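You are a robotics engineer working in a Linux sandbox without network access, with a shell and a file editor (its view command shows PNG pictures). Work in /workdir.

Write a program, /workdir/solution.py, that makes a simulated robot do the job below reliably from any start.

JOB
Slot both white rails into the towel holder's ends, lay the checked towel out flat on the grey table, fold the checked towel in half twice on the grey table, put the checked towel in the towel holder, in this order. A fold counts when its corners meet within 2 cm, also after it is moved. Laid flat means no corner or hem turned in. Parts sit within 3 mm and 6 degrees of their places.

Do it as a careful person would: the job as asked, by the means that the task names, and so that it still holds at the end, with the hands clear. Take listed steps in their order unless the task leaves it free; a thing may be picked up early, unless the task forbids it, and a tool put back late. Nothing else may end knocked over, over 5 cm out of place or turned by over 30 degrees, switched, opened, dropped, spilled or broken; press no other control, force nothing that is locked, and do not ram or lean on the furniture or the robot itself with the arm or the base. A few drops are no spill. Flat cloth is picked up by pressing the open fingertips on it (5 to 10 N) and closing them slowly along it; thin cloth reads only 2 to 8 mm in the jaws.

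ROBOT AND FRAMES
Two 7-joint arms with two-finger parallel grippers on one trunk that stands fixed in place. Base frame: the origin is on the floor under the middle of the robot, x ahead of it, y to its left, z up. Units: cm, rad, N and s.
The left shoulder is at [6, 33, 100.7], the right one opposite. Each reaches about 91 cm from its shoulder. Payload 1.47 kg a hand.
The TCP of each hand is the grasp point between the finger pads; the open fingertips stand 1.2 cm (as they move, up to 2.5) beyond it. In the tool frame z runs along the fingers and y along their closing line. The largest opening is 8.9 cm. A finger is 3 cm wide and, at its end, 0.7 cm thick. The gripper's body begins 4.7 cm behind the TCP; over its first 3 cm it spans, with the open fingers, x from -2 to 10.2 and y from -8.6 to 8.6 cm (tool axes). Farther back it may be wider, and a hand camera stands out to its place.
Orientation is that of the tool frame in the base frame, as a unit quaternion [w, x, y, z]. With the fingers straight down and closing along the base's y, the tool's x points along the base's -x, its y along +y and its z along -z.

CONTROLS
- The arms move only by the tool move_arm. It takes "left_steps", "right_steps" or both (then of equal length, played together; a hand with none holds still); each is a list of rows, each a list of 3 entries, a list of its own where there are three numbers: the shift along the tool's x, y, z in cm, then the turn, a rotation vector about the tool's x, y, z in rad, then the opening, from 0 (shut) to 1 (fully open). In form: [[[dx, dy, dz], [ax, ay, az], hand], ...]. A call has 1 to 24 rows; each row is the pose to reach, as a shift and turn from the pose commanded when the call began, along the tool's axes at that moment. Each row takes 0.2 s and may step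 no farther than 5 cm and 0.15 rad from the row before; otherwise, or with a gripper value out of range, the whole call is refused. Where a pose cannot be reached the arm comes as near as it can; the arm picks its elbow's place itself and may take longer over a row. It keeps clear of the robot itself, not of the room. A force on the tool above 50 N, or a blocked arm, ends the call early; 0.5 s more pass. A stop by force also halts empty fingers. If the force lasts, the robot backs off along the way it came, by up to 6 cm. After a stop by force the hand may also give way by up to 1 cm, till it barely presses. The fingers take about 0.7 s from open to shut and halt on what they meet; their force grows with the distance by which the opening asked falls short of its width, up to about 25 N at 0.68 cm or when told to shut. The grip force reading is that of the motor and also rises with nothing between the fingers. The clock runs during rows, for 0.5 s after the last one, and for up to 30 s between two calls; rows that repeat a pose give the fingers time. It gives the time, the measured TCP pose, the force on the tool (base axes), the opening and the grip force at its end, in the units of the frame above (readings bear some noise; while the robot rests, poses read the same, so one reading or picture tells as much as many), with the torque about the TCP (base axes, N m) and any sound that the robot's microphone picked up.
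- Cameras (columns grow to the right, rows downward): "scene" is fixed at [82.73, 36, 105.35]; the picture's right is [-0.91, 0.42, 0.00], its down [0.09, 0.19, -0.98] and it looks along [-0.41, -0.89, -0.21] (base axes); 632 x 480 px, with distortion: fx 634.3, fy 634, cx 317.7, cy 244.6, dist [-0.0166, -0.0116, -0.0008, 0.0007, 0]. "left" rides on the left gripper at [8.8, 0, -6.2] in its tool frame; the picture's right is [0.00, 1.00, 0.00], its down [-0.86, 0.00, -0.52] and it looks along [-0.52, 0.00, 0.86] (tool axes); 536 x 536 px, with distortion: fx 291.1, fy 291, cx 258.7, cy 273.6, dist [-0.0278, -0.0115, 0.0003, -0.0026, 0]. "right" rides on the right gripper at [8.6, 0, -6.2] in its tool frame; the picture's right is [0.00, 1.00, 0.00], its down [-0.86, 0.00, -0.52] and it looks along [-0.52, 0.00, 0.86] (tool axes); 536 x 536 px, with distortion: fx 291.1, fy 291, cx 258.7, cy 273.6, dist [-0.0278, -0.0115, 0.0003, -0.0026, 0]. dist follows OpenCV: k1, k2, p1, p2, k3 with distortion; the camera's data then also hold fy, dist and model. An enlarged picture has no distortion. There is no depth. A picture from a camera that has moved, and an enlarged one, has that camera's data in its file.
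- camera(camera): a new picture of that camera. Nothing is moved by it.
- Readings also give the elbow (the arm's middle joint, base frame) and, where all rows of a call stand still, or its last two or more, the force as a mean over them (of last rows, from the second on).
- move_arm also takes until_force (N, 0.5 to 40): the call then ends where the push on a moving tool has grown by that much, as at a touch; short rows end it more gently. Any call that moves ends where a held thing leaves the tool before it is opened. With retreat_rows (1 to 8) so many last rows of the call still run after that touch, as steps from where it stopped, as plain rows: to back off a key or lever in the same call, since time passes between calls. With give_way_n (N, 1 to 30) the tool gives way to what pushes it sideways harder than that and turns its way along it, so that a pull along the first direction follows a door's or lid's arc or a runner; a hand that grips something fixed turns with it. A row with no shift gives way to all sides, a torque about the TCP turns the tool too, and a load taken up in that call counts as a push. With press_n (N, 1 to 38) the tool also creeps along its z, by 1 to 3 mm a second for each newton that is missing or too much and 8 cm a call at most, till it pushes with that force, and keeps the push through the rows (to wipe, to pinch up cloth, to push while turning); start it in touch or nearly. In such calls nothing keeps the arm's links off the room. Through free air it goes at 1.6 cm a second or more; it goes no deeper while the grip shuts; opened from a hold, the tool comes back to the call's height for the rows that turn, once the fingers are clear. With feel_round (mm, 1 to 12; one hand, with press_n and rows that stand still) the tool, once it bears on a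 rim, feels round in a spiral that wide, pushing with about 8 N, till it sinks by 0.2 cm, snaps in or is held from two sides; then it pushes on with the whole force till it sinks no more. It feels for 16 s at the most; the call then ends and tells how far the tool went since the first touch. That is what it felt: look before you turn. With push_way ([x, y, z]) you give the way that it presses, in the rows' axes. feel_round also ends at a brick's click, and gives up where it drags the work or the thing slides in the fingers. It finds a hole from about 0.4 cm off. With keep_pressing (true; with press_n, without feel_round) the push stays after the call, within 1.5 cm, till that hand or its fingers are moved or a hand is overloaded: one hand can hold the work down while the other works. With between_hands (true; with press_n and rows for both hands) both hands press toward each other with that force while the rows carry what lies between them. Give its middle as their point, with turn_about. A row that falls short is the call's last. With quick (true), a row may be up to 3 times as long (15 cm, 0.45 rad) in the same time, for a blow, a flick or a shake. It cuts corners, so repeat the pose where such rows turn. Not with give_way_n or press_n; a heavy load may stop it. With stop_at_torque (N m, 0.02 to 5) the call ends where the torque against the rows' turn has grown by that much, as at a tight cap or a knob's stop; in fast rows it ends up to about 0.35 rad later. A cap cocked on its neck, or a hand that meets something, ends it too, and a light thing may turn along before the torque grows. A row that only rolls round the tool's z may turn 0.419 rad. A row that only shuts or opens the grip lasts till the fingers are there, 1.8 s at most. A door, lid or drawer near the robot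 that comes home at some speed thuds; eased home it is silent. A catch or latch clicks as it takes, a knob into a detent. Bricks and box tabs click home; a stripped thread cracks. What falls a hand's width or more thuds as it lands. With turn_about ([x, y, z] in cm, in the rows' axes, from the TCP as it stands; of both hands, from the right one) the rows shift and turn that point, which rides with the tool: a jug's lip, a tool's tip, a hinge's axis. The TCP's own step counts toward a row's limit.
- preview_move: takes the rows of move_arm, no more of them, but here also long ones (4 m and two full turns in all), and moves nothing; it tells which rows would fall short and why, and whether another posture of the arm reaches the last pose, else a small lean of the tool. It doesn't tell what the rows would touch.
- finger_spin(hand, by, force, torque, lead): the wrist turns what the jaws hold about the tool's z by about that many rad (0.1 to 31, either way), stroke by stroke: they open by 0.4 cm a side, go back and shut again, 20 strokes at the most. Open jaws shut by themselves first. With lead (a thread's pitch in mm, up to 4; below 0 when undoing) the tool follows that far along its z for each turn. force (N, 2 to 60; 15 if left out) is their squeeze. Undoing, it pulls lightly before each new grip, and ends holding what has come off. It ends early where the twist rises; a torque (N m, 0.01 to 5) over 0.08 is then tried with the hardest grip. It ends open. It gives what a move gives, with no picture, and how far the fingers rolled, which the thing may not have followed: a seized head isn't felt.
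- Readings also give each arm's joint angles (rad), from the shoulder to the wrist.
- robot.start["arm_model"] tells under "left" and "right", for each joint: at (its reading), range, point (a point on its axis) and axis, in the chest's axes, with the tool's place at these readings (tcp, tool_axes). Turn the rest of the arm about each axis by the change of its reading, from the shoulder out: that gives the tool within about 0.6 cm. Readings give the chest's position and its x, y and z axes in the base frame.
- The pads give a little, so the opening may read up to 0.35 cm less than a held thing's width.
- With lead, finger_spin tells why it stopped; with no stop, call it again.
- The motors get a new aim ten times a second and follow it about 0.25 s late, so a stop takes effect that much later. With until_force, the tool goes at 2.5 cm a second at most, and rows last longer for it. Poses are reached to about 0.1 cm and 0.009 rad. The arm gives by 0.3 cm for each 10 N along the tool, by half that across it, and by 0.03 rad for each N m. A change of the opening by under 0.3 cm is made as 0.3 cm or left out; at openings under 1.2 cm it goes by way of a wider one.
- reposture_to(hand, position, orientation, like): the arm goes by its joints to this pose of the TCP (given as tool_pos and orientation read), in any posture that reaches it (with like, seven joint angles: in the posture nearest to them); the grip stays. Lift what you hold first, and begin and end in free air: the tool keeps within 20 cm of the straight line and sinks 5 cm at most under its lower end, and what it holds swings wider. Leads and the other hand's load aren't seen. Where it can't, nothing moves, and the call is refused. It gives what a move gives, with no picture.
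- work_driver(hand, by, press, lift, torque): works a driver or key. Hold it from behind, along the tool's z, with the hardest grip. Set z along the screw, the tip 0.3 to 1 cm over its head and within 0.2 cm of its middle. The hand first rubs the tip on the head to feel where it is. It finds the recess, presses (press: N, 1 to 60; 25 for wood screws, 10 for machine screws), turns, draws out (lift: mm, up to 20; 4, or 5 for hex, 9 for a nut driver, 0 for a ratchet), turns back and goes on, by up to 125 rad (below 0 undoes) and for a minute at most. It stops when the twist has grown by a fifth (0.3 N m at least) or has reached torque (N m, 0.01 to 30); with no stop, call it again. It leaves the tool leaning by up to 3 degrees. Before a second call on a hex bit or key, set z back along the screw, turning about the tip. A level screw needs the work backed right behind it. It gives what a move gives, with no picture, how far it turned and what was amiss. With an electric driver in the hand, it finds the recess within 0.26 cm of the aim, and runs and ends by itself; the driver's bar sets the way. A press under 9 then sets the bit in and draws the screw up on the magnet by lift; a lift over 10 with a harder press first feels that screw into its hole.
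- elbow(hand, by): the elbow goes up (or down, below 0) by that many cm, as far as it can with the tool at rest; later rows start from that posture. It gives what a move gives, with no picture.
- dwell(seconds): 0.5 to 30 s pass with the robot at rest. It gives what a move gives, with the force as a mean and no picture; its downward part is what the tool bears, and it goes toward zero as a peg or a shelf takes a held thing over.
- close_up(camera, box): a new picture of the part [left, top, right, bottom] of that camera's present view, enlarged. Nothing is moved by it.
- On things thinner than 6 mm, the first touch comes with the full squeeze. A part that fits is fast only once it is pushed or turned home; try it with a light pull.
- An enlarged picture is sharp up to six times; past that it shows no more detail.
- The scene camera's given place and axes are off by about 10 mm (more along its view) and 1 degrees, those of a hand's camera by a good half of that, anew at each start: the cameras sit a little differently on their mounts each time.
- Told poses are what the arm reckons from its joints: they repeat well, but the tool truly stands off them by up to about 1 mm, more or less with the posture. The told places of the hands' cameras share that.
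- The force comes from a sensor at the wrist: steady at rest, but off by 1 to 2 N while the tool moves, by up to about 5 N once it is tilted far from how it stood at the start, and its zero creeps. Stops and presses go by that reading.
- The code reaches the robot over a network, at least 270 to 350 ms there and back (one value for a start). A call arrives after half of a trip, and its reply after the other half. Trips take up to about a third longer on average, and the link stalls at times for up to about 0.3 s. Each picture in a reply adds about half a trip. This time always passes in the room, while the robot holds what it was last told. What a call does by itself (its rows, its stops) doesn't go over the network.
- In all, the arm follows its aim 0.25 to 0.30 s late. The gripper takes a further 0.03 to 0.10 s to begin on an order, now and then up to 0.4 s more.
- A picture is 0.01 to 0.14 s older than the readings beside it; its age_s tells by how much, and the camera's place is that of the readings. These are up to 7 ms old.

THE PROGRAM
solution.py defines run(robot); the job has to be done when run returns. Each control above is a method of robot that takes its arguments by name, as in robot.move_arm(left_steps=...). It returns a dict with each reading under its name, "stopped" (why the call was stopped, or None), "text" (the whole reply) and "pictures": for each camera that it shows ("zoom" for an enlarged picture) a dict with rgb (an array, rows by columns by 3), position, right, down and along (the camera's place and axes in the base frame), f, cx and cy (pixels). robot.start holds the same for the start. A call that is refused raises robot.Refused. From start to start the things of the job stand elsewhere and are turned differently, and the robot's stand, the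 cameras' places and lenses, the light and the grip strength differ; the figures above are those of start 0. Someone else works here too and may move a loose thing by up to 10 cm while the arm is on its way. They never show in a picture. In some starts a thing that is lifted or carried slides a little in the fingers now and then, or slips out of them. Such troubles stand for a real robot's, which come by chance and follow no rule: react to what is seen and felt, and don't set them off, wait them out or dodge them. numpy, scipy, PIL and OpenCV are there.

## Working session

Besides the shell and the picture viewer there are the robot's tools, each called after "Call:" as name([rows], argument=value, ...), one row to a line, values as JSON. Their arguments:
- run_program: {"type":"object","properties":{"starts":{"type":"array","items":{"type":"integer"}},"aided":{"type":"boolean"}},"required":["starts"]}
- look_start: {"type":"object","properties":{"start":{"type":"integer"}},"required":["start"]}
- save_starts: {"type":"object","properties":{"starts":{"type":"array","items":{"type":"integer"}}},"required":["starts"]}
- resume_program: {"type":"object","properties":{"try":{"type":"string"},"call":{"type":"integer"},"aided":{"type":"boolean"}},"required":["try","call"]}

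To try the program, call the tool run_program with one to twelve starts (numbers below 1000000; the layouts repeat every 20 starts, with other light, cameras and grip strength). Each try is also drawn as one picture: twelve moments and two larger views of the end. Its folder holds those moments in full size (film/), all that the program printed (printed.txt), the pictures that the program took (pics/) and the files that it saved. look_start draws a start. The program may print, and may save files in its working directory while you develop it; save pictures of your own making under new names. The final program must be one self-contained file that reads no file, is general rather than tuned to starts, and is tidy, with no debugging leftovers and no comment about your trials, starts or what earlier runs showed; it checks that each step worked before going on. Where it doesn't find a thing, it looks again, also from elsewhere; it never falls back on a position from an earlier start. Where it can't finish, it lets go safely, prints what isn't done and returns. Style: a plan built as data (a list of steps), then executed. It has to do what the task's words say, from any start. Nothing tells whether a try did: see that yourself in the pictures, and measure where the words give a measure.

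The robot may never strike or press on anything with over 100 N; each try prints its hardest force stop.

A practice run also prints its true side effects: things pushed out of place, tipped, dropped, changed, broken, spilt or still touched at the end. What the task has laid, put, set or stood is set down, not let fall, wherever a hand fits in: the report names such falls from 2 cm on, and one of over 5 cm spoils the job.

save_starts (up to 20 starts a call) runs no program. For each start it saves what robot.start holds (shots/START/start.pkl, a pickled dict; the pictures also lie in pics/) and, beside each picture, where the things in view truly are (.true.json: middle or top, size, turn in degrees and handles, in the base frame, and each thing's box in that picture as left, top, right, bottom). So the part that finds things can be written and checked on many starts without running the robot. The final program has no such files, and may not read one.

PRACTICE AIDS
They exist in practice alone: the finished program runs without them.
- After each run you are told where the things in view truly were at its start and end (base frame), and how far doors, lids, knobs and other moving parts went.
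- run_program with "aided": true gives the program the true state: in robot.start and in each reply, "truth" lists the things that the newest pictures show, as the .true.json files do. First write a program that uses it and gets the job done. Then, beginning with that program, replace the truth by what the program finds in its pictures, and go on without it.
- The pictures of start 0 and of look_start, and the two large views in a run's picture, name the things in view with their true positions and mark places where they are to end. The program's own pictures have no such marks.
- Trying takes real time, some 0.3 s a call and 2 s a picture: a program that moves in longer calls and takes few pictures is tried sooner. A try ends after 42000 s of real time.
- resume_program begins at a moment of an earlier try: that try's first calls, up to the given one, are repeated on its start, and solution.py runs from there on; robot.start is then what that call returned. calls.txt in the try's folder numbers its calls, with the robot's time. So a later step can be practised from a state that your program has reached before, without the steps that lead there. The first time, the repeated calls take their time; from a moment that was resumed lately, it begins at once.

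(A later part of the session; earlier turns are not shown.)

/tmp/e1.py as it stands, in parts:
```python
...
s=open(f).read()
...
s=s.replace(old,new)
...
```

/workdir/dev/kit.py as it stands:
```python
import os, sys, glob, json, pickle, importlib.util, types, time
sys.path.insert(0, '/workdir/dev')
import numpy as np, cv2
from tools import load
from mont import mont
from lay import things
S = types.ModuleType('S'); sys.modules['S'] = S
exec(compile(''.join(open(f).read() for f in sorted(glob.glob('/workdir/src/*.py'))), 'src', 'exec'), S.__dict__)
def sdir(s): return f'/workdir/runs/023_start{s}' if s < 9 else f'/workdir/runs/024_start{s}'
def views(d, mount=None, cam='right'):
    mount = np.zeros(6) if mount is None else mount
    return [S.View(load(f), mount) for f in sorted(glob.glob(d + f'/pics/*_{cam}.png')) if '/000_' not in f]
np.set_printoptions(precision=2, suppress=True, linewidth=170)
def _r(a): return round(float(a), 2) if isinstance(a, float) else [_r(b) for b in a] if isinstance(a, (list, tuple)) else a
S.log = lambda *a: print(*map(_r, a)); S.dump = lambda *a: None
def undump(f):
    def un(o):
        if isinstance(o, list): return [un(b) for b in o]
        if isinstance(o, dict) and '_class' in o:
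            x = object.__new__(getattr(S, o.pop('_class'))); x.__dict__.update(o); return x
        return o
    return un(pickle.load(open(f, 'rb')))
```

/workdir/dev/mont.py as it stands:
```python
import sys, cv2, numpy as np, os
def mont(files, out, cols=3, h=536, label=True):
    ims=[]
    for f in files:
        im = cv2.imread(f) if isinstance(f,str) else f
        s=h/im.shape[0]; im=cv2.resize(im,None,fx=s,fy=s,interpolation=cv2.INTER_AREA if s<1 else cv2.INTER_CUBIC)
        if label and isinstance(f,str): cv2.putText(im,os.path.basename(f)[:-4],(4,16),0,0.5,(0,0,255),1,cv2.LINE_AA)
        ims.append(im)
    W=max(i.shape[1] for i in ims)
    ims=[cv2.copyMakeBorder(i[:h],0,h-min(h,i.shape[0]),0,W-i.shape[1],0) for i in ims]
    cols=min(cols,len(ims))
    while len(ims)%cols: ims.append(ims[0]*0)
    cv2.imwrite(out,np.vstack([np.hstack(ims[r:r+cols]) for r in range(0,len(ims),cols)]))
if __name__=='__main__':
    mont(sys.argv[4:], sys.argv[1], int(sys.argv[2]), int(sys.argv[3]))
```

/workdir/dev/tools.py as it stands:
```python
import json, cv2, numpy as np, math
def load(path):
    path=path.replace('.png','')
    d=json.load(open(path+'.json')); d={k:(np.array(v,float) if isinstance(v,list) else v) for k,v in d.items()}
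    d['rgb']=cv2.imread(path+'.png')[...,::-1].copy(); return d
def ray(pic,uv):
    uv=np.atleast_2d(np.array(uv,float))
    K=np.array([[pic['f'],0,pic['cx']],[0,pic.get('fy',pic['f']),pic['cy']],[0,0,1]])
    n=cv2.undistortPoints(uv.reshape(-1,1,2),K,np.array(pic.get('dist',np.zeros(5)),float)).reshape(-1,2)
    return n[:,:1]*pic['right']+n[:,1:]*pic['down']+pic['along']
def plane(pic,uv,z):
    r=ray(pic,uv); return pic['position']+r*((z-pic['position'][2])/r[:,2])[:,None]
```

```bash
cd /workdir/dev; cat y1.py; python3 y1.py 112 | cut -c1-900; python3 y1.py 110 | cut -c1-700; sed -n 180,184p ../runs/112_start373/calls.txt | cut -c1-400
```

```text
from kit import *
import multiprocessing as mp, math
S.log=lambda *a:None
def times(d): return {int(l.split()[0]):float(l.split()[1]) for l in open(d+'/calls.txt') if l[0].isdigit()}
def one(a):
    d,f,t=a; p=load(f); v=S.View(p,np.zeros(6))
    u=np.array([258,200.]); from tools import plane
    near=plane(p,u,74)[0][:2]
    try: c=S.Cloth(v,near,15)
    except S.Trouble: return dict(d=d,f=f,t=t,h=p['position'][2]-74,area=0)
    q,stray=c.quadrangle()
    return dict(d=d,f=f,t=t,h=p['position'][2]-74,area=c.area,centre=c.centre,q=q,stray=stray,cut=len(c.cut_at))
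if __name__=='__main__':
    L=[]
    for d in sorted(glob.glob(f'/workdir/runs/{sys.argv[1]}_start*')):
        T=times(d)
        for f in sorted(glob.glob(d+'/pics/*_right.png')):
            n=int(os.path.basename(f)[:3])
            if n: L.append((d,f,T.get(n-1,T.get(n,0))))
    with mp.Pool(2) as P: R=P.map(one,L)
    pickle.dump(R,open(f'/workdir/tmp/y{sys.argv[1]}.pkl','wb'))
    for d in sorted({r['d'] for r in R}):
        print(d[-3:],' '.join(f"{os.path.basename(r['f'])[:3]}@{r['t']:.0f}:{r['area']:.0f}" for r in R if r['d']==d and r['t']>110 and r['area'] and not r['cut']))
372 075@183:286 080@202:288 149@426:1076 160@464:1002 181@518:1459 192@545:1556 214@600:795
373 101@223:421 102@225:421 114@262:284 118@271:291 171@448:381 226@604:620 278@781:814 296@826:1249 304@846:1177 314@870:1560 336@948:802 367@1047:422 371@1058:420 376@1085:416 426@1239:688 443@1286:1311 452@1311:1575 477@1418:800 517@1550:764 568@1709:900 585@1742:1274 593@1766:1545 603@1795:1558 626@1844:1577 652@1940:799 682@2033:415 686@2044:427 691@2059:419 695@2068:411 706@2102:410 762@2283:697 768@2309:691 797@2403:487 802@2430:484 828@2513:319 856@2603:366 866@2636:353 914@2801:893 934@2846:1320 943@2874:1316 952@2896:1542
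374 083@197:291 087@211:299 101@250:445 157@436:1235 178@500:1589 188@529:1617 198@566:1615 201@576:1616 203@583:1618 213@614:1443 233@672:1226 253@731:1579 263@761:1617 273@788:1616 285@830:1622 307@903:817 313@923:816 318@941:811 345@1034:327 371@1126:294 398@1212:359 446@1370:876 452@1380:881 508@1570:961 514@1594:963 564@1748:1227 582@1792:1566 592@1831:1606 601@1855:1602 613@1897:1606 634@1975:823 673@2111:787 723@2270:1220 742@2321:1585 751@2348:1616 760@2373:1614 772@2417:1624 793@2484:829 833@2623:788 881@2778:746 901@2826:1467 909@2846:1422 918@2870:1583 940@2929:1610
375 076@180:273 079@197:282 081@201:278 144@391:508 217@622:1038 238@682:1467 248@706:1387 258@731:1527 280@800:761
376 075@181:282 078@198:296 080@207:293 131@354:592 186@540:1094 207@595:1502 217@620:1571 240@680:794
377 076@177:292 080@199:298 142@401:1262 153@438:1237 164@482:1225 186@548:479 238@708:704 244@733:711 255@763:702 306@940:1174 325@1007:1578 335@1035:1599 344@1069:1598 354@1106:1598 364@1141:1600 373@1168:1342 392@1226:1194 411@1292:1512 421@1321:1611 430@1353:1614 440@1384:1613 449@1423:1610 459@1456:1245 478@1511:1108 497@1581:391 543@1723:449 593@1885:1071 614@1958:1511 622@1988:1579 632@2038:1578 644@2081:1578 656@2117:1590 665@2148:1348 683@2206:1175 694@2242:1134 712@2304:1424 721@2333:1356 731@2375:1500 740@2408:1362 749@2441:1503 759@2460:1256 777@2533:1088 787@2561:1041 806@2617:1466 814@2646:1517 822@2672:1526 824@2677:1527 826@2688:1527 832@2704:1531
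378 076@185:278 078@202:286 080@211:283 141@401:1114 163@457:1467 173@487:1546 194@546:783
379 081@202:283 085@216:289 158@446:852 165@472:860 218@655:1111 237@724:1526 246@756:1554 255@789:1558 257@795:1558 259@800:1558 268@840:1318 286@895:1113 308@970:534 353@1109:405 396@1252:408 445@1404:609 463@1464:871 471@1491:879 482@1522:1008 486@1530:1009 490@1545:1009 495@1570:1009 544@1722:464 550@1745:472 598@1908:962 604@1930:975 653@2074:1167 671@2123:1543 679@2147:1564 700@2200:797 738@2345:425 745@2360:421 759@2404:437 764@2417:436 768@2429:422 787@2506:496 835@2668:1170 844@2690:1160 863@2745:1534 872@2771:1572 881@2796:1572 896@2837:1583
380 076@185:273 078@198:285 080@207:276 140@398:1011 162@458:1439 172@480:1515 196@548:761 229@645:388 236@667:389 252@736:404 256@746:404 260@757:400 280@822:455 331@979:1007 350@1043:1418 360@1074:1510 369@1111:1512 372@1122:1513 374@1127:1514 383@1158:1176 402@1219:1027 413@1257:969 433@1305:1364 442@1327:1490 452@1348:1494 464@1386:1503 484@1451:748 520@1584:381 525@1595:379 529@1605:389 555@1693:306 608@1858:391 649@1988:604 698@2144:981 718@2214:1318 727@2244:1321 736@2274:1459 738@2281:1459 740@2284:1460 749@2316:1291 769@2370:957 789@2433:1476 798@2460:1511 807@2488:1514 817@2519:1519
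381 075@182:287 080@202:290 139@398:1020 161@465:1539 171@491:1570 195@560:797
382 096@239:280 101@250:286 160@450:1005 180@497:1494 189@532:1545 212@588:783
383 079@189:279 084@206:286 135@349:524 198@547:1122 219@597:1524 229@620:1554 251@684:782
348 078@198:290 082@210:289 154@445:980 174@499:1392 186@530:1581 208@590:797
349 076@181:278 078@194:282 080@197:283 149@421:1149 169@471:1515 178@501:1537 202@562:768 234@650:394 241@673:392 259@742:403 263@750:405 267@761:402 287@829:423 336@997:1183 356@1055:1486 365@1076:1400 373@1098:1536 395@1156:769 427@1261:398 434@1285:395 451@1330:408 455@1346:409 459@1352:409 478@1408:441 535@1607:853 542@1631:853 592@1786:1093 609@1833:1477 618@1860:1397 626@1879:1533 648@1928:764
350 100@217:455 401@856:290 405@870:301 462@1068:582 511@1225:1080 530@1277:1578 540@1308:1607 561@1365:815 609@1531:449 614@1544:448 618@1554:435 629@1592:437 639@1627:440 696@1805:1028 715@1863:1582 724@1886:1496 734@1907:1622 754@1982:820 804@2141:443 809@2156:441 813@2166:428 856@2310:665 904@2454:1201 924@2510:1597 934@2538:1621
351 075@185:276 078@203:293 080@212:282 141@407:394 196@592:394 207@631:397 256@778:410 299@914:483 311@949:493 368@1130:538 373@1148:542 423@1312:856 442@1377:1314 452@1413:1525 454@1419:1528 464@1457:1548 473@1485:1159 485@1521:1181 505@1578:774 524@1639:1327 533@1670:1269 543@1698:1551 555@1727:1556 564@1757:1234 584@1818:888 603@1884:1266 605@1888:1263 607@1893:1264 636@1981:1391 642@1998:1381 688@2156:654 694@2171:665 743@2310:876 762@2362:1312 772@2390:1234 781@2412:1545
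352 077@199:291 081@221:295 142@411:1141 164@473:1597 174@506:1611 196@565:817 229@650:432 239@679:431 252@727:423 267@791:462 271@803:464 276@816:445 296@866:486 357@1083:407 367@1117:412 395@1182:381 467@1431:448 494@1499:320 552@1718:554 600@1872:1042 619@1940:1574 628@1973:1600 637@2003:1599 647@2038:1605 657@2077:1258 675@2129:1086 694@2193:1486 703@2229:1422 713@2265:1584 735@2337:1628 745@2376:1339
353 076@190:279 080@206:279 149@393:631 204@589:816 222@648:1219 231@685:1148 241@721:1531 255@772:1524 264@804:1270 283@868:924 300@933:1238 310@967:1539 320@995:1535 343@1088:1529 353@1121:1127 372@1181:758 389@1235:1185 398@1272:1171 407@1294:1487 433@1372:1487 438@1388:1480 487@1563:756 504@1626:1241 512@1659:1256 514@1667:1254 516@1672:1254 525@1703:1124 542@1750:864 559@1804:1177 567@1831:1148 577@1856:1536 598@1919:774 645@2062:434 649@2084:434 653@2097:437 703@2261:475 709@2284:482 757@2451:755 774@2519:1220 783@2554:1390 785@2561:1387 795@2601:1442 803@2622:1116 812@2656:994 829@2702:811 846@2745:1241 854@2770:1163 862@2791:1544 875@2824:1536
354 076@185:274 080@206:273 140@398:1131 161@461:1428 172@488:1351 182@515:1497 203@573:745
355 096@241:280 098@245:283 100@250:282 157@438:1148 179@506:1487 189@536:1521 199@571:1527 224@661:1551 233@691:1159 254@756:633 304@922:1047 326@1001:1428 335@1027:1537 345@1067:1541 356@1104:1542 365@1134:1189 384@1193:1052 403@1249:1505 413@1279:1550 422@1298:1552 437@1345:1561
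356 075@184:279 078@201:288 080@210:285 151@431:483 202@584:432 245@726:444 306@911:1053 326@968:1509 336@995:1535 356@1048:772
357 107@269:287 112@284:290 177@493:1194 198@544:1568 208@575:1590 230@638:808
358 116@280:279 119@295:288 121@304:283 186@515:1118 207@568:1415 217@600:1553 238@664:779 272@760:413 280@798:411 295@849:427 299@859:428 303@870:420 323@936:475 374@1106:499 429@1288:874 435@1308:882 484@1472:1110 503@1520:1446 513@1553:1552 522@1574:1556 537@1615:1566
359 128@300:284 133@315:291 209@567:1192 229@635:1546 239@659:1567 249@682:1572 263@716:1582 283@776:800 315@877:422 323@910:420 338@965:446 343@977:446 347@992:434 367@1052:501 433@1263:421 438@1285:427 485@1439:719 492@1462:724 548@1626:1239 567@1675:1555 577@1700:1589 597@1751:804 639@1873:778 687@2034:430 692@2051:431 696@2062:427 745@2207:1194 763@2255:1526 772@2283:1465 782@2309:1589 802@2375:792 852@2529:772 899@2669:1177 918@2727:1539
180 463.4 s move_arm
181 469.4 s move_arm
182 473.1 s move_arm
183 473.4 s camera
184 475.5 s move_arm
```

```bash
cd /workdir/dev; for r in 105_start339 105_start346 111_start361 111_start364 091_start302 094_start312 102_start329; do echo "== $r"; grep -E "^(STEP (pinch its|take the towel|fold it in half again|draw)|pinch \[\['(left|right)', [^]]*\]\)?, [0-9.]+, [-0-9.e]+\]\]|TROUBLE|turn over|flick)" ../runs/$r/log.txt | sed -E 's/([0-9]\.[0-9]{2})[0-9]+/\1/g; s/array//g; s/  +/ /g; s/\(\[[^]]*\]\), //' | cut -c1-60 | tr '\n' '|' | cut -c1-1100; echo; done; ls ../runs/111_start361 | head -40
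```

```text
== 105_start339
TROUBLE Slipped('stopped in row 15 (right hand): the held th|STEP take the towel by a corner 168.8|STEP pinch its middle 462.3|STEP pinch its new middle 512.1|pinch [['right', 0.36, -0.6]]|pinch [['left', 0.43, 0.5]]|STEP fold it in half again 543.1|STEP draw it into the holder 620.6|TROUBLE Trouble("the towel's corners do not meet")|TROUBLE Trouble("the towel's corners do not meet")|STEP take the towel by a corner 658.7|flick left [80.6 16.29] 4.68 [77.18 13.07 74.76] [ 0.08 -0.0|turn over|STEP pinch its middle 1272.3|STEP pinch its new middle 1326.6|pinch [['right', 0.36, -0.7]]|pinch [['left', 1.27, 0.4]]|pinch [['left', 1.27, 0.1]]|pinch [['left', 0.48, 2.6]]|STEP fold it in half again 1397.4|TROUBLE Trouble("the towel's corners do not meet")|TROUBLE Trouble("the towel's corners do not meet")|

== 105_start346
STEP take the towel by a corner 138.1|flick left [71.74 9.35] 5.47 [67.61 5.79 74.74] [0. 0.]|turn over|STEP pinch its middle 643.4|STEP pinch its new middle 701.0|pinch [['right', 0.41, 0.6]]|pinch [['left', 0.24, -0.2]]|pinch [['left', 0.24, -0.4]]|pinch [['left', 1.28, 0.0]]|TROUBLE Missed('the jaws do not catch the lower layer')|STEP pinch its new middle 815.5|pinch [['right', 0.41, 0.5]]|pinch [['left', 1.24, -0.3]]|pinch [['left', 1.12, 0.4]]|pinch [['left', 0.36, 2.5]]|STEP fold it in half again 893.6|TROUBLE Slipped('the lower layer has left the jaws')|

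== 111_start361
STEP take the towel by a corner 135.6|STEP pinch its middle 414.3|STEP pinch its new middle 465.4|pinch [['right', 0.35, 0.4]]|pinch [['left', 1.27, -0.3]]|pinch [['left', 1.27, -0.6]]|pinch [['left', 1.24, 0.0]]|TROUBLE Missed('the jaws do not catch the lower layer')|STEP pinch its new middle 572.9|pinch [['right', 0.41, 0.5]]|pinch [['left', 1.27, -0.2]]|pinch [['left', 1.27, -0.4]]|pinch [['left', 0.43, 1.5]]|STEP fold it in half again 659.6|TROUBLE OutOfReach("left hand out of reach, approached as fa|

== 111_start364
STEP take the towel by a corner 133.5|TROUBLE Trouble("the towel's far hem does not lie open")|STEP take the towel by a corner 303.1|STEP pinch its middle 553.8|STEP pinch its new middle 614.9|pinch [['right', 0.43, 0.6]]|pinch [['left', 0.29, 4.8]]|pinch [['left', 0.29, 0.9]]|pinch [['left', 0.32, 6.1]]|TROUBLE Missed('the jaws do not catch the lower layer')|STEP pinch its new middle 729.2|pinch [['right', 0.43, 0.0]]|pinch [['left', 1.3, 0.1]]|pinch [['left', 1.22, -0.2]]|pinch [['left', 0.4, 0.3]]|STEP fold it in half again 799.2|

== 091_start302
STEP take the towel by a corner 133.2|STEP pinch its middle 411.7|STEP pinch its new middle 463.9|pinch [['right', 0.28, 1.2]]|pinch [['right', 0.44, 0.5]]|pinch [['left', 1.12, -0.2]]|pinch [['left', 1.24, 0.0]]|pinch [['left', 1.08, 0.1]]|TROUBLE Missed('the jaws do not catch the lower layer')|STEP pinch its new middle 610.7|pinch [['right', 0.36, -0.3]]|pinch [['left', 0.36, 0.4]]|STEP fold it in half again 650.5|TROUBLE Trouble("the towel's corners do not meet")|

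== 094_start312
STEP take the towel by a corner 128.3|flick right [33.43 20.34] 2.83 [35.47 18.28 74.66] [-0. 0.]|flick left [ 33.22 -13.05] 3.71 [ 35.83 -10.37 74.7 ] [ 0. -|STEP pinch its middle 446.0|STEP pinch its new middle 507.0|pinch [['right', 0.38, -0.8]]|pinch [['left', 0.49, 1.0]]|STEP fold it in half again 550.2|STEP draw it into the holder 630.9|TROUBLE Trouble("the towel's corners do not meet")|TROUBLE Trouble("the towel's corners do not meet")|STEP take the towel by a corner 665.5|TROUBLE Trouble("the towel's far hem does not lie open")|STEP take the towel by a corner 932.5|flick right [ 79.84 -14.4 ] 3.91 [ 77.11 -11.6 74.96] [0.09 |turn over|flick right [36.14 21.54] 3.18 [38.25 19.08 74.65] [-0. 0.]|flick left [ 33.68 -11.83] 3.17 [36.17 -9.67 74.79] [ 0. -0.|STEP pinch its middle 1491.6|STEP pinch its new middle 1553.6|pinch [['right', 0.38, -1.2]]|pinch [['left', 0.63, -1.2]]|STEP fold it in half again 1591.4|STEP draw it into the holder 1671.9|

== 102_start329
STEP take the towel by a corner 126.7|STEP pinch its middle 406.5|STEP pinch its new middle 468.2|pinch [['right', 0.2, 1.1]]|pinch [['right', 0.41, 3.1]]|pinch [['left', 1.28, 0.1]]|pinch [['left', 1.24, 0.2]]|pinch [['left', 1.21, 0.0]]|TROUBLE Missed('the jaws do not catch the lower layer')|TROUBLE Trouble("the towel's corners do not meet")|TROUBLE Trouble("the towel's corners do not meet")|

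calls.txt
dump_01_examine.pkl
dump_02_examine.pkl
dump_03_cloth.pkl
dump_04_cloth.pkl
dump_05_cloth.pkl
dump_06_cloth.pkl
dump_07_cloth.pkl
dump_08_cloth.pkl
dump_09_cloth.pkl
dump_10_cloth.pkl
dump_11_cloth.pkl
dump_12_packet.pkl
dump_13_cloth.pkl
dump_14_cloth.pkl
dump_15_packet.pkl
film
film.png
log.txt
pics
printed.txt
solution.py
state_0000.0.pkl
state_0006.6.pkl
state_0025.7.pkl
state_0033.1.pkl
state_0080.8.pkl
state_0128.1.pkl
state_0135.6.pkl
state_0168.8.pkl
state_0204.0.pkl
state_0284.6.pkl
state_0309.3.pkl
state_0414.3.pkl
state_0433.2.pkl
state_0458.8.pkl
state_0465.4.pkl
state_0566.8.pkl
state_0572.9.pkl
state_0659.6.pkl
```

```bash
cd /workdir; for d in runs/111_* runs/114_*; do if grep -q "^cramp\|^flick" $d/log.txt; then echo "== $d"; grep -E "^(flick|ear|peeled|cramp|turn over|flat\?|  TRUTH|STEP pinch its (new )?middle)" $d/log.txt | awk '/TRUTH/{t=$0;next} /^flat/{print $0; print t; next} {print}' | sed -E 's/([0-9]\.[0-9]{2})[0-9]+/\1/g; s/array//g; s/  +/ /g' | sed -E 's/^(flat\? \[[^]]*\] [0-9.]+ \[[^]]*\]).*/\1/; s/ pairs.*//' | cut -c1-130 | awk '/^flick|^cramp/{f=1} {if(f)print p2; p2=p1; p1=$0} END{print p2; print p1}' | head -24; fi; done
```

```text
== runs/111_start362
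flat? [47.24 33.17 47.48 33.22] 1.42 [1.42, 0.41, 0.35, 0.47]

flick left [82.74 1.68] 5.33 [78.38 -1.49 75.24] [ 0.24 -0.33]
ear [81.82 1.02 76.12] 0.0
flat? [47.26 33.16 47.48 33.25] 1.38 [1.38, 0.4, 0.39, 0.44]

flick left [82.76 1.68] 5.27 [78.48 -1.19 75.04] [ 0.24 -0.34]
ear [81.84 1.03 75.15] 0.0
flat? [47.17 33.16 47.21 33.42] 1.55 [1.55, 0.45, 0.36, 0.56]

turn over
flat? [34.04 32.64 33.07 30.2 ] 0.66 [0.11, 0.66, 0.24, 0.43]

flat? [44.62 33.49 46.83 33.12] 0.96 [0.06, 0.74, 0.88, 0.96]

flat? [46.98 33.58 47.28 32.93] 0.82 [0.25, 0.82, 0.41, 0.43]

flat? [47.1 33.56 47.31 32.96] 0.9 [0.25, 0.9, 0.53, 0.39]

flick right [34.58 7.1 ] 4.31 [37.48 3.93 74.73] [0. 0.01]
ear [35.36 6.2 74.35] 0.17
peeled 0.17
flat? [47.31 33.59 47.11 33.18] 0.38 [0.22, 0.21, 0.36, 0.36]

== runs/111_start363
flat? [47.65 33.39 47.41 33.31] 1.43 [1.43, 0.13, 0.97, 0.4]

flick left [82.79 6.98] 5.36 [78.7 3.55 75.2 ] [ 0.21 -0.24]
ear [81.9 6.21 75. ] 0.08
peeled 0.08
flick left [ 32.72 -22.18] 4.43 [ 36.12 -19.26 74.74] [-0. -0.]
ear [ 33.71 -21.4 74.33] 0.16
peeled 0.16
flat? [47.66 33.46 47.51 33.58] 1.55 [1.55, 0.12, 0.15, 0.4]

flick left [82.73 7.72] 5.61 [78.52 4.01 75.19] [ 0.2 -0.22]
ear [81.82 6.92 74.89] 0.08
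peeled 0.08
flat? [47.74 33.47 47.24 33.64] 1.72 [1.72, 0.14, 0.12, 0.42]

turn over
flat? [33.91 33.84 33.24 33.81] 0.71 [0.33, 0.02, 0.22, 0.04]

flat? [46.67 33.74 42.36 33.6 ] 1.01 [0.94, 1.01, 0.28, 0.46]

== runs/111_start365
flat? [47.08 33.54 47.39 33.08] 1.04 [1.04, 0.24, 0.36, 0.34]

flick left [84.34 5.49] 4.58 [80.99 2.53 76.81] [ 0.3 -0.33]
flat? [47.04 33.53 47.35 33.04] 1.05 [1.05, 0.25, 0.37, 0.36]

flick left [84.32 5.45] 4.61 [80.81 2.48 75.18] [ 0.28 -0.33]
ear [83.41 4.68 75.06] 0.0
flat? [46.86 33.59 47.4 33.15] 1.36 [1.36, 0.21, 0.35, 0.39]

turn over
flat? [34.12 26.87 33.18 26.97] 0.62 [0.16, 0.62, 0.31, 0.34]

flat? [40.34 33.65 43.1 33.03] 1.12 [0.32, 0.17, 0.29, 1.02]

flat? [38.4 33.74 41.66 32.93] 0.98 [0.14, 0.21, 0.35, 0.98]

flat? [45.04 33.82 47.71 32.44] 1.61 [0.34, 0.93, 0.31, 0.67]

flick right [32.94 5.32] 4.37 [36.11 2.44 74.63] [-0. 0.]
ear [33.87 4.54 74.24] 0.15
peeled 0.15
flat? [45.89 33.71 47.35 32.89] 1.26 [0.6, 0.32, 0.23, 0.54]

flat? [42.62 33.73 42.65 33.21] 0.81 [0.03, 0.42, 0.28, 0.5]
== runs/111_start368
flat? [47.12 33.47 47.71 33.31] 2.09 [2.09, 1.92, 0.46, 0.46]

flick left [88.82 17.09] 6.68 [83.21 13.57 75.4 ] [ 0.26 -0.4 ]
ear [87.83 16.41 75.9 ] 0.0
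flick left [42.84 27.39] 6.33 [46.24 22.08 74.61] [ 0. -0.]
ear [43.57 26.37 74.31] 0.0
flat? [47.26 33.51 47.39 33.3 ] 2.01 [2.01, 0.79, 0.37, 0.47]

flick left [88.58 17.34] 6.52 [83.16 13.85 75.45] [ 0.25 -0.4 ]
ear [87.57 16.6 75.44] 0.0
flat? [47.14 33.51 47.41 33.41] 2.03 [2.03, 0.77, 0.42, 0.46]

turn over
flat? [33.98 28.07 33.16 28.45] 0.63 [0.11, 0.07, 0.41, 0.63]

flat? [42.67 33.68 38.13 33.22] 1.53 [0.26, 1.53, 0.92, 0.41]

flat? [43.63 33.7 38.34 33.26] 1.72 [0.42, 1.72, 0.49, 0.57]

flat? [47.72 33.57 47.33 33.36] 1.15 [0.22, 1.15, 0.21, 0.43]

flick left [42.63 26.18] 4.79 [45.21 22.29 74.63] [0. 0.]
ear [43.38 25.21 74.33] 0.16
peeled 0.16
== runs/111_start371
flat? [38.17 33.56 46.68 33.88] 1.45 [0.16, 0.1, 0.63, 1.45]

flick right [ 81.46 -35.9 ] 5.4 [ 77.85 -31.89 74.65] [0.02 0.02]
ear [ 80.67 -35. 74.58] 0.0
flat? [38.13 33.52 46.8 34.02] 1.58 [0.16, 0.09, 0.65, 1.58]

flick right [ 81.56 -36.02] 5.66 [ 77.78 -31.76 74.59] [0.03 0.03]
ear [ 80.75 -35.1 74.59] 0.0
flat? [38.07 33.49 47.53 34.26] 1.72 [0.11, 0.16, 0.58, 1.72]

turn over
flat? [24.91 24.36 30.78 32.09] 2.67 [2.37, 1.0, 2.25, 1.8]

flat? [36.5 33.61 39.64 32.2 ] 0.95 [0.35, 0.55, 0.52, 0.27]

flat? [36.31 33.38 37.91 32.58] 1.17 [0.26, 0.44, 0.14, 0.6]

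flat? [44.53 33.52 45.7 32.34] 1.71 [0.61, 0.43, 0.29, 0.21]

== runs/114_start388
flat? [46.77 33.26 45.61 32.73] 2.61 [0.66, 0.73, 2.61, 0.45]

cramp left [35.48 -2.26] 0
flick left [35.48 -2.26] 7.72 [42.11 1.75 74.67] [ 0. -0.]
ear [36.52 -1.67 74.36] 0.19
peeled 0.19
flat? [46.83 33.09 47.43 33.25] 1.79 [0.24, 0.31, 1.79, 0.12]

cramp left [31.19 -4.59] 0
flick left [31.19 -4.59] 6.09 [36.44 -1.35 74.64] [ 0. -0.]
ear [32.23 -4.02 74.32] 0.0
flat? [46.42 32.98 39.38 32.87] 1.46 [0.32, 0.15, 0.68, 0.08]

turn over
flat? [33.6 27.11 33.19 27.9 ] 1.07 [0.54, 1.02, 1.07, 0.39]

flat? [40.06 33.7 40.58 32.97] 0.9 [0.23, 0.43, 0.43, 0.72]

flat? [38.24 33.91 41.89 33.04] 1.03 [0.68, 0.61, 0.77, 1.03]

flat? [47.52 33.33 47.26 33.1 ] 0.52 [0.52, 0.18, 0.31, 0.26]

STEP pinch its middle 744.6
STEP pinch its new middle 800.1
== runs/114_start393
flat? [46.55 33.57 47.55 32.45] 1.23 [1.23, 0.54, 0.13, 0.53]

cramp right [77.25 -9.88] 0
flick right [77.25 -9.88] 4.96 [ 73.37 -12.93 74.56] [-0. 0.]
ear [ 76.35 -10.61 74.44] 0.0
flat? [46.53 33.43 47.59 32.77] 1.47 [1.47, 0.45, 0.09, 0.62]

cramp right [77.31 -9.61] 0
flick right [77.31 -9.61] 5.44 [ 73.03 -12.94 74.69] [ 0. -0.]
ear [ 76.39 -10.34 74.49] 0.0
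flat? [47.09 33.2 47.34 33.19] 1.09 [1.09, 0.4, 0.03, 0.58]

turn over
flat? [34.15 23.25 33.08 26.08] 0.97 [0.31, 0.15, 0.28, 0.97]

flat? [38.24 33.37 38.26 33.4 ] 1.01 [0.13, 0.26, 0.42, 1.01]

flat? [33.52 34.92 33.76 34.46] 1.53 [0.5, 0.59, 1.22, 0.3]

flat? [37.53 32.54 42.18 33.79] 1.84 [0.09, 0.82, 0.78, 1.84]

cramp left [36.26 -3. ] 0
flick left [36.26 -3. ] 4.13 [38.68 -6.35 74.64] [ 0. -0.01]
ear [37.05 -3.94 74.35] 0.16
== runs/114_start394
flat? [47.25 33.12 47.09 33.24] 1.32 [1.32, 0.27, 0.28, 0.63]

cramp left [79.26 19.69] 7.41
flat? [47.27 33.12 47.07 33.26] 1.34 [1.34, 0.27, 0.29, 0.65]

cramp left [79.28 19.73] 7.41
flat? [47.26 33.12 47.07 33.27] 1.35 [1.35, 0.22, 0.33, 0.58]

turn over
flat? [37.2 33.9 36.77 32.72] 0.43 [0.24, 0.17, 0.36, 0.24]

== runs/114_start399
flat? [44.11 33.44 47.92 33.28] 0.88 [0.12, 0.27, 0.4, 0.88]

cramp right [ 85.04 -17.1 ] 3.75
flat? [44.12 33.46 47.92 33.3 ] 0.86 [0.19, 0.29, 0.45, 0.86]

cramp right [ 85.02 -17.07] 3.75
flat? [44.12 33.46 47.93 33.31] 0.85 [0.17, 0.26, 0.42, 0.85]

turn over
flat? [33.8 33.55 32.92 33.98] 0.47 [0.06, 0.25, 0.21, 0.28]

flat? [44.83 33.72 45.68 32.64] 0.65 [0.34, 0.32, 0.53, 0.65]

flat? [42.78 33.71 42.17 32.82] 0.76 [0.76, 0.39, 0.6, 0.47]

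flat? [47.29 33.56 47.25 32.95] 0.5 [0.49, 0.31, 0.5, 0.46]

STEP pinch its middle 615.0
STEP pinch its new middle 669.1
== runs/114_start402
flat? [47.46 33.36 47.43 33.24] 0.96 [0.09, 0.23, 0.96, 0.51]

cramp left [ 30.91 -23.46] 0
flick left [ 30.91 -23.46] 4.42 [ 34.54 -20.9 74.79] [0. 0.]
ear [ 31.93 -22.72 74.28] 0.25
peeled 0.25
flat? [47.41 33.41 47.51 33.47] 0.92 [0.12, 0.14, 0.92, 0.47]

STEP pinch its middle 510.1
STEP pinch its new middle 562.2
```

```bash
cd /workdir/dev; ls ../runs/114_start393/film | head -20; ls ../runs/114_start393/pics | head -40 | tr '\n' ' '; cat chain.py; cat > y15.py <<'EOF'
import glob,re,numpy as np,math,os
num=lambda s:[float(x) for x in re.findall(r'-?\d+\.?\d*(?:e-?\d+)?',s.replace('float64',''))]
for f in sorted(sum((glob.glob(f'/workdir/runs/{r}_start*/log.txt') for r in ('091','094','102','105','111','114')),[])):
    L=open(f).read().splitlines(); C=None; st=None; n=0; fl=None; ta=[]
    for l in L:
        if 'TRUTH' in l:
            v=num(l)
            if len(v)>=14: C=np.array(v[:12]).reshape(4,3)+[*v[12:14],0]
        if l.startswith('STEP take the towel'): n+=1; fl=None; ta=[]
        if l.startswith('hem near'): hn=l.split()[2]
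        if l.startswith('flaps') and fl is None: fl=C
        if l.startswith('taut'): ta.append(num(l)[0])
        if l.startswith('STEP lay it down'): st=num(l)[0]
        if l.startswith('flat?') and st:
            v=num(l); q=np.array(v[9:17]).reshape(4,2); g=np.array(v[5:9])
            far=np.argsort(q[:,0])[2:]; far=far[np.argsort(-q[far,1])]
            k=[int(np.argmin(np.linalg.norm(C[:,:2]-q[i],axis=1))) for i in far]
            print(f.split('/')[3],n,hn[0],'t',st,'taut',np.round(ta,1),' | '.join('own%d gap %.1f d (%.1f %.1f) z %.1f'%(j,g[i],*(C[j,:2]-q[i]),C[j,2]) for i,j in zip(far,k)),'| flap z',None if fl is None else fl[k[0],2]); st=None
EOF
python3 y15.py
```

```text
00_0s.png
01_27s.png
02_65s.png
03_95s.png
04_142s.png
05_185s.png
06_264s.png
07_335s.png
08_462s.png
09_574s.png
10_755s.png
11_806s.png
000_left.json 000_left.png 000_right.json 000_right.png 000_scene.json 000_scene.png 005_right.json 005_right.png 008_right.json 008_right.png 011_right.json 011_right.png 013_right.json 013_right.png 016_right.json 016_right.png 018_right.json 018_right.png 021_right.json 021_right.png 024_right.json 024_right.png 026_right.json 026_right.png 029_right.json 029_right.png 038_right.json 038_right.png 047_right.json 047_right.png 050_right.json 050_right.png 052_right.json 052_right.png 055_right.json 055_right.png 064_right.json 064_right.png 073_right.json 073_right.png """2D hanging strip: angle of the last link and tip speed at touch-down, for many cases at once."""
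import numpy as np, itertools
def touch(rows, N, L, c, damp, tau, order, clear, dt=0.002, lean=0.0):
    # rows: (K,2) (ahead, height above the hanging length) from rest at rows[0]; vectorised over case arrays
    c, damp, tau, order, clear = map(np.asarray, (c, damp, tau, order, clear)); B = len(c); l = L / N; g = 981.
    k = (g * c**3 / l / l)[:, None]       # joint stiffness / (mass per link)
    m = np.ones(N); m[-1] = 0.8
    tail = np.cumsum(m[::-1])[::-1]
    Mm = np.array([[tail[max(i, j)] for j in range(N)] for i in range(N)]) * l * l
    th = np.zeros((B, N)); w = np.zeros((B, N))
    D = np.eye(N) - np.eye(N, k=-1); Kk = D.T @ D
    p1 = np.tile(rows[0], (B, 1)).astype(float); p = p1.copy(); v = np.zeros((B, 2))
    t1 = np.where(order == 1, tau - 0.02, tau / 2)[:, None]; t2 = tau[:, None] - t1
    out = np.full((B, 4), np.nan); T = 0.2 * np.arange(len(rows))
    for t in np.arange(0, T[-1] + 0.5, dt):
        aim = np.array([np.interp(t, T, rows[:, 0]), np.interp(t, T, rows[:, 1])])
        p1 += (aim - p1) / t1 * dt; vn = (p1 - p) / t2; a = (vn - v) / dt; v = vn; p += v * dt
        d = th[:, :, None] - th[:, None, :]
        M = Mm * np.cos(d) + dt * (k[:, :, None] * (dt + 0.01)) * Kk
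        s, co = np.sin(th), np.cos(th)
        vx = v[:, :1] + np.cumsum(l * co * w, 1); vz = v[:, 1:] + np.cumsum(l * s * w, 1)
        fx = np.cumsum((m * (-a[:, :1] - damp[:, None] * vx))[:, ::-1], 1)[:, ::-1]
        fz = np.cumsum((m * (-a[:, 1:] - g - damp[:, None] * vz))[:, ::-1], 1)[:, ::-1]
        Q = l * (fx * co + fz * s) - np.einsum('bij,bj->bi', Mm * np.sin(d), w * w) - k * ((th + 0.01 * w) @ Kk)
        w += np.linalg.solve(M, Q[..., None])[..., 0] * dt; th += w * dt
        z = p[:, 1] + clear + L - l * np.cos(th).sum(1)
        new = (z <= 0) & np.isnan(out[:, 0])
        out[new] = np.c_[np.degrees(th[:, -2]), vx[:, -1], np.full(B, t), p[:, 0] + l * np.sin(th).sum(1)][new]
        if not np.isnan(out[:, 0]).any(): break
    return out
CASES = np.array(list(itertools.product((1.8, 3.0), (0.5, 3.0), (0.12, 0.24), (1, 2), (-0.7, 0.7))))
def report(name, rows, N=11, L=22.5):
    o = touch(np.array(rows, float), N, L, *CASES.T)
    print(f'{name:70s} angle', np.percentile(o[:, 0], [0, 25, 50, 100]).round(), 'vx', np.percentile(o[:, 1], [0, 50, 100]).round(), 't', np.percentile(o[:, 2], [0, 100]).round(2), 'x', np.percentile(o[:, 3], [0, 100]).round())
    return o
if __name__ == '__main__':
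    for rows in ([(0, 4), (-13, 0), (-24, -9), (-30, -19)],
                 [(0, 2), (-14, 0), (-24, -9), (-30, -19)],
                 [(-10, 4), (-5, 4), (0, 3), (-13, -1), (-24, -9), (-30, -19)],
                 [(-14, 4), (-7, 4), (0, 3), (-13, -1), (-24, -9), (-30, -19)],
                 [(-14, 4), (-7, 4), (0, 3), (-10, -2), (-20, -9), (-30, -19)],
                 [(-20, 4), (-10, 4), (0, 3), (-10, -2), (-20, -9), (-30, -19)],
                 [(-20, 4), (-10, 4), (0, 3), (-10, -4), (-20, -11), (-30, -19)],
                 [(-20, 4), (-10, 4), (0, 3), (-5, -3), (-10, -5), (-15, -8)],
                 [(0, 4), (-6, 4), (-12, 4), (-6, 4), (0, 3), (-6, -3), (-12, -5), (-17, -8)],
                 [(0, 4), (-7, 4), (-14, 4), (-7, 4), (0, 3), (-8, -3), (-15, -7), (-20, -10)],
                 ): report(str(rows), rows)
091_start300 1 F t 253.3 taut [51.9 30. ] own1 gap 0.2 d (-0.2 0.5) z 0.1 | own0 gap 0.2 d (-0.2 0.6) z 1.3 | flap z 0.1
091_start301 1 F t 243.4 taut [51.9 29.9] own1 gap 0.3 d (-0.2 0.3) z 0.4 | own0 gap 0.3 d (-0.2 -0.1) z 0.3 | flap z 0.4
091_start302 1 F t 281.2 taut [51.8 24. ] own1 gap 0.3 d (-0.1 0.4) z 0.1 | own0 gap 0.7 d (-0.8 0.1) z 0.1 | flap z 0.1
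091_start303 1 F t 243.9 taut [50.1 25. ] own1 gap 0.3 d (-0.3 0.2) z 0.6 | own0 gap 0.4 d (-0.3 -0.2) z 0.5 | flap z 0.6
091_start304 1 F t 252.7 taut [51.9 27.2] own1 gap 2.4 d (-3.4 -4.1) z 0.6 | own0 gap 0.5 d (-0.9 -0.4) z 0.4 | flap z 0.1
091_start305 1 F t 269.5 taut [49.  25.6] own1 gap 1.5 d (-1.8 -1.1) z 0.1 | own0 gap 0.8 d (-3.8 -0.5) z 1.0 | flap z 0.1
091_start305 3 F t 690.1 taut [47.8 23.9] own0 gap 2.0 d (-4.9 -13.0) z 0.1 | own0 gap 1.3 d (-3.7 2.5) z 0.1 | flap z 0.1
091_start306 1 F t 266.5 taut [51.8 28.8] own1 gap 0.3 d (-0.2 0.4) z 0.4 | own0 gap 0.4 d (0.2 0.3) z 0.2 | flap z 0.4
091_start307 2 F t 465.9 taut [43.5 26.9] own0 gap 2.7 d (-1.7 3.9) z 0.5 | own2 gap 0.3 d (-0.5 -1.2) z 2.9 | flap z 9.0
091_start307 3 T t 637.7 taut [51.6 30.3] own1 gap 0.4 d (-0.4 0.2) z 0.1 | own0 gap 0.3 d (-0.6 -0.6) z 0.1 | flap z 0.9
091_start308 1 F t 278.9 taut [52.  22.1] own1 gap 0.6 d (-0.2 -0.2) z 0.1 | own0 gap 0.3 d (-0.1 -0.1) z 0.1 | flap z 0.1
091_start308 2 F t 496.1 taut [51.9 24.5] own0 gap 0.6 d (-0.4 0.3) z 0.1 | own1 gap 0.3 d (-0.7 0.3) z 1.6 | flap z 0.1
091_start309 1 F t 282.4 taut [52. 25.] own1 gap 0.5 d (-0.3 0.1) z 0.1 | own0 gap 0.4 d (-0.1 0.0) z 0.1 | flap z 0.1
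091_start311 1 F t 274.0 taut [51.4 29.6] own1 gap 0.4 d (-0.5 0.3) z 0.2 | own0 gap 0.0 d (-0.3 -0.3) z 0.8 | flap z 0.2
094_start312 1 F t 277.4 taut [50.9 27.5] own1 gap 0.5 d (0.1 0.4) z 0.1 | own0 gap 0.0 d (0.1 0.0) z 0.7 | flap z 0.1
094_start312 2 T t 887.5 taut [52.  27.5] own2 gap 0.1 d (0.4 -5.7) z 0.1 | own3 gap 0.2 d (0.9 -0.1) z 0.2 | flap z 0.1
094_start312 3 T t 1066.2 taut [52.  30.1] own0 gap 0.4 d (0.2 0.6) z 0.1 | own1 gap 0.1 d (0.0 0.5) z 1.3 | flap z 0.1
094_start313 1 F t 253.6 taut [52.  29.6] own1 gap 0.3 d (-0.2 0.4) z 0.1 | own0 gap 0.2 d (-0.3 0.4) z 1.4 | flap z 0.1
094_start314 1 F t 267.3 taut [51.8 24.1] own1 gap 0.4 d (-0.6 0.3) z 0.1 | own0 gap 0.2 d (-0.1 0.5) z 1.0 | flap z 0.1
094_start315 1 F t 282.0 taut [51.8 25. ] own1 gap 0.6 d (-0.5 0.2) z 0.1 | own0 gap 0.3 d (0.2 0.1) z 0.1 | flap z 0.1
094_start316 1 F t 250.0 taut [49.6 29.9] own1 gap 1.1 d (-1.6 -1.1) z 0.1 | own0 gap 0.2 d (0.3 -0.0) z 0.4 | flap z 0.1
094_start317 1 F t 286.6 taut [51.3 30.2] own1 gap 0.5 d (-0.3 0.1) z 0.4 | own0 gap 0.4 d (-0.2 0.1) z 0.3 | flap z 0.3
094_start318 1 F t 252.1 taut [51.9 26.2] own1 gap 0.2 d (-0.6 0.2) z 0.6 | own0 gap 0.1 d (-0.4 -0.1) z 0.9 | flap z 0.7
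094_start319 1 F t 281.7 taut [51.9 28.9] own1 gap 0.4 d (-0.0 0.2) z 0.1 | own0 gap 0.6 d (-0.4 0.2) z 0.1 | flap z 0.1
094_start320 1 F t 273.5 taut [51.2 30.4] own1 gap 0.2 d (-0.2 1.0) z 0.1 | own0 gap 0.4 d (0.3 0.6) z 0.2 | flap z 0.1
094_start321 1 F t 281.1 taut [51.8 29.9] own1 gap 1.4 d (-1.4 -1.1) z 0.1 | own0 gap 0.2 d (0.4 0.3) z 0.4 | flap z 0.1
094_start321 2 T t 1052.4 taut [51.9 25.6] own1 gap 1.3 d (-2.5 -1.0) z 0.1 | own0 gap 0.6 d (-0.5 -0.0) z 0.4 | flap z 1.0
094_start322 1 F t 265.1 taut [52.  29.7] own1 gap 0.1 d (-0.3 0.6) z 0.2 | own0 gap 0.5 d (-0.8 0.3) z 0.9 | flap z 0.2
094_start322 2 T t 934.3 taut [51.8 25.4] own1 gap 0.1 d (-5.9 -10.1) z 0.3 | own0 gap 0.1 d (-0.1 -0.1) z 0.1 | flap z 0.1
094_start323 1 F t 357.8 taut [51.9 24.9] own1 gap 0.3 d (-0.2 0.2) z 0.1 | own0 gap 0.5 d (0.0 0.4) z 0.1 | flap z 0.1
102_start324 1 F t 262.5 taut [52. 30.] own1 gap 0.3 d (-0.2 0.1) z 0.4 | own0 gap 0.3 d (0.0 -0.2) z 0.2 | flap z 0.4
102_start325 2 F t 405.4 taut [51.9 21.5] own2 gap 0.3 d (-0.2 -3.9) z 3.0 | own3 gap 0.3 d (0.2 0.2) z 0.3 | flap z 0.1
102_start325 3 T t 575.6 taut [51.8 29.8] own0 gap 1.0 d (-0.7 0.6) z 0.1 | own1 gap 1.3 d (-2.7 1.4) z 0.1 | flap z 0.7
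102_start326 1 F t 258.4 taut [51.9 30. ] own1 gap 0.2 d (-0.1 0.4) z 0.5 | own0 gap 0.5 d (-0.3 0.1) z 0.1 | flap z 0.4
102_start327 1 F t 299.5 taut [48.6 24.4] own1 gap 0.3 d (-0.3 0.2) z 0.3 | own0 gap 0.1 d (-0.2 -0.0) z 0.6 | flap z 0.3
102_start327 3 F t 680.1 taut [51.8 21.7] own3 gap 0.3 d (-0.2 0.2) z 0.2 | own2 gap 0.3 d (-0.3 -0.2) z 0.1 | flap z 0.2
102_start328 1 F t 271.5 taut [51.5 25.7] own1 gap 1.5 d (-2.0 -1.1) z 0.1 | own0 gap 0.9 d (0.2 0.6) z 0.2 | flap z 0.1
102_start329 1 F t 276.9 taut [51.9 30.1] own1 gap 1.6 d (-2.5 -1.0) z 0.1 | own0 gap 0.4 d (-0.1 0.0) z 0.2 | flap z 0.1
102_start330 1 F t 317.4 taut [51.8 29.8] own1 gap 1.1 d (-1.5 -1.3) z 0.1 | own0 gap 0.3 d (0.2 -0.2) z 0.1 | flap z 0.1
102_start331 1 F t 308.0 taut [51.8 29.8] own1 gap 1.1 d (-1.3 -1.1) z 0.1 | own0 gap 0.5 d (-0.2 0.1) z 0.1 | flap z 0.1
102_start332 1 F t 281.5 taut [50.9 27. ] own1 gap 1.4 d (-1.7 -1.3) z 0.1 | own0 gap 0.2 d (0.2 0.0) z 0.5 | flap z 0.1
102_start333 1 F t 256.2 taut [48.6 30.2] own1 gap 1.8 d (-3.3 -1.6) z 0.1 | own0 gap 0.1 d (0.2 0.2) z 0.5 | flap z 0.1
102_start333 2 T t 538.0 taut [52.1 25. ] own1 gap 2.1 d (-2.9 -2.7) z 0.1 | own0 gap 0.4 d (-0.2 0.2) z 0.1 | flap z 2.2
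102_start334 1 F t 249.2 taut [51.8 22. ] own1 gap 0.4 d (-0.3 0.2) z 0.1 | own0 gap 0.5 d (-0.2 0.5) z 1.0 | flap z 0.1
102_start335 1 F t 254.1 taut [51.9 24.9] own1 gap 0.1 d (-0.0 0.3) z 0.1 | own0 gap 0.8 d (-0.5 0.2) z 0.2 | flap z 0.1Traceback (most recent call last):
  File "/workdir/dev/y15.py", line 17, in <module>
    k=[int(np.argmin(np.linalg.norm(C[:,:2]-q[i],axis=1))) for i in far]
                                    ~^^^^^^
TypeError: 'NoneType' object is not subscriptable
```

```bash
cd /workdir/dev; cat kit.py | head -30; cat log.py | head -60
```

```text
import os, sys, glob, json, pickle, importlib.util, types, time
sys.path.insert(0, '/workdir/dev')
import numpy as np, cv2
from tools import load
from mont import mont
from lay import things
S = types.ModuleType('S'); sys.modules['S'] = S
exec(compile(''.join(open(f).read() for f in sorted(glob.glob('/workdir/src/*.py'))), 'src', 'exec'), S.__dict__)
def sdir(s): return f'/workdir/runs/023_start{s}' if s < 9 else f'/workdir/runs/024_start{s}'
def views(d, mount=None, cam='right'):
    mount = np.zeros(6) if mount is None else mount
    return [S.View(load(f), mount) for f in sorted(glob.glob(d + f'/pics/*_{cam}.png')) if '/000_' not in f]
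np.set_printoptions(precision=2, suppress=True, linewidth=170)
def _r(a): return round(float(a), 2) if isinstance(a, float) else [_r(b) for b in a] if isinstance(a, (list, tuple)) else a
S.log = lambda *a: print(*map(_r, a)); S.dump = lambda *a: None
def undump(f):
    def un(o):
        if isinstance(o, list): return [un(b) for b in o]
        if isinstance(o, dict) and '_class' in o:
            x = object.__new__(getattr(S, o.pop('_class'))); x.__dict__.update(o); return x
        return o
    return un(pickle.load(open(f, 'rb')))


import pickle
LOG = open('log.txt', 'w')
np.set_printoptions(precision=2, suppress=True, linewidth=250, legacy='1.25')
def _r(a): return round(a, 2) if isinstance(a, float) else [_r(b) for b in a] if isinstance(a, (list, tuple)) else a
def log(*a):
    if a and a[0] is not None: print(*map(_r, a), file=LOG, flush=True)
_N = [0]
_KINDS = (View, Body, Spot, Table, Chart, Corner)
def _plain(o):
    if isinstance(o, (list, tuple)): return [_plain(b) for b in o]
    if isinstance(o, _KINDS): return dict({k: _plain(v) for k, v in o.__dict__.items()}, _class=type(o).__name__)
    return o
def _unplain(o):
    if isinstance(o, list): return [_unplain(b) for b in o]
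    if isinstance(o, dict) and '_class' in o:
        x = object.__new__(globals()[o['_class']]); x.__dict__.update({k: _unplain(v) for k, v in o.items() if k != '_class'}); return x
    return o
def dump(name, o):
    _N[0] += 1; pickle.dump(_plain(o), open(f'dump_{_N[0]:02d}_{name}.pkl', 'wb'))
_ARMS = []
_STATE = ['mount', 'holder', 'held', 'filled', 'table', 'lane', 'where', 'hems', 'hem_near', 'strung_out', 'trail', 'landing', 'packet', 'crease', 'half', 'flap', 'turns', 'way', 'margins', 'shear', 'top_corner']
def keep(*things): _ARMS[:] = things
def begin(step):
    t = _ARMS[0].readings['t']
    log('STEP', step.name, t)
    pickle.dump([{k: _plain(v) for k, v in x.__dict__.items() if k in _STATE} for x in _ARMS[1:]], open(f'state_{t:06.1f}.pkl', 'wb'))
def restore(state):
    for x, d in zip(_ARMS[1:], state): x.__dict__.update({k: _unplain(v) for k, v in d.items()})
def truth(cam='right'):
    r = _ARMS[0].call('camera', camera=cam) if cam == 'scene' else _ARMS[0].readings
    t = [t for t in r.get('truth', []) if t['name'] == 'checked towel']
    if t:
        C = np.array(t[0]['own_corners'])
        log('   TRUTH', (C - [*C.mean(0)[:2], 74]).round(1).tolist(), C.mean(0)[:2], t[0]['lies_open'], t[0]['top_z'], 'pairs', np.array([np.linalg.norm(C[i] - C[j]) for i, j in ((0, 3), (1, 2), (0, 1), (3, 2), (0, 2), (1, 3))]).round(1))
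        return C
_SCENE = []
def peek(point, w=60, tag=''):
    arms = _ARMS[0]
    if not _SCENE: _SCENE.append(View(arms.call('camera', camera='scene')['pictures']['scene'], np.zeros(6)))
    u, v = _SCENE[0].project(np.asarray(point, float)[None])[0]
    u, v = np.clip(u, w, 631 - w), np.clip(v, w * .75, 479 - w * .75)
    r = arms.call('close_up', camera='scene', box=[int(u - w), int(v - w * .75), int(u + w), int(v + w * .75)])
    log('peek', tag, r.get('t', arms.readings['t']))
def shot(hand, tag=''):
    _ARMS[0].call('close_up', camera=hand, box=[149, 197, 369, 417]); log('shot', tag, hand, _ARMS[0].readings['t'], _ARMS[0].fingertips(hand), _ARMS[0].width(hand))
Arms.force = lambda self, hand: np.array(self.readings[hand + "_wrist_force"], float)
```

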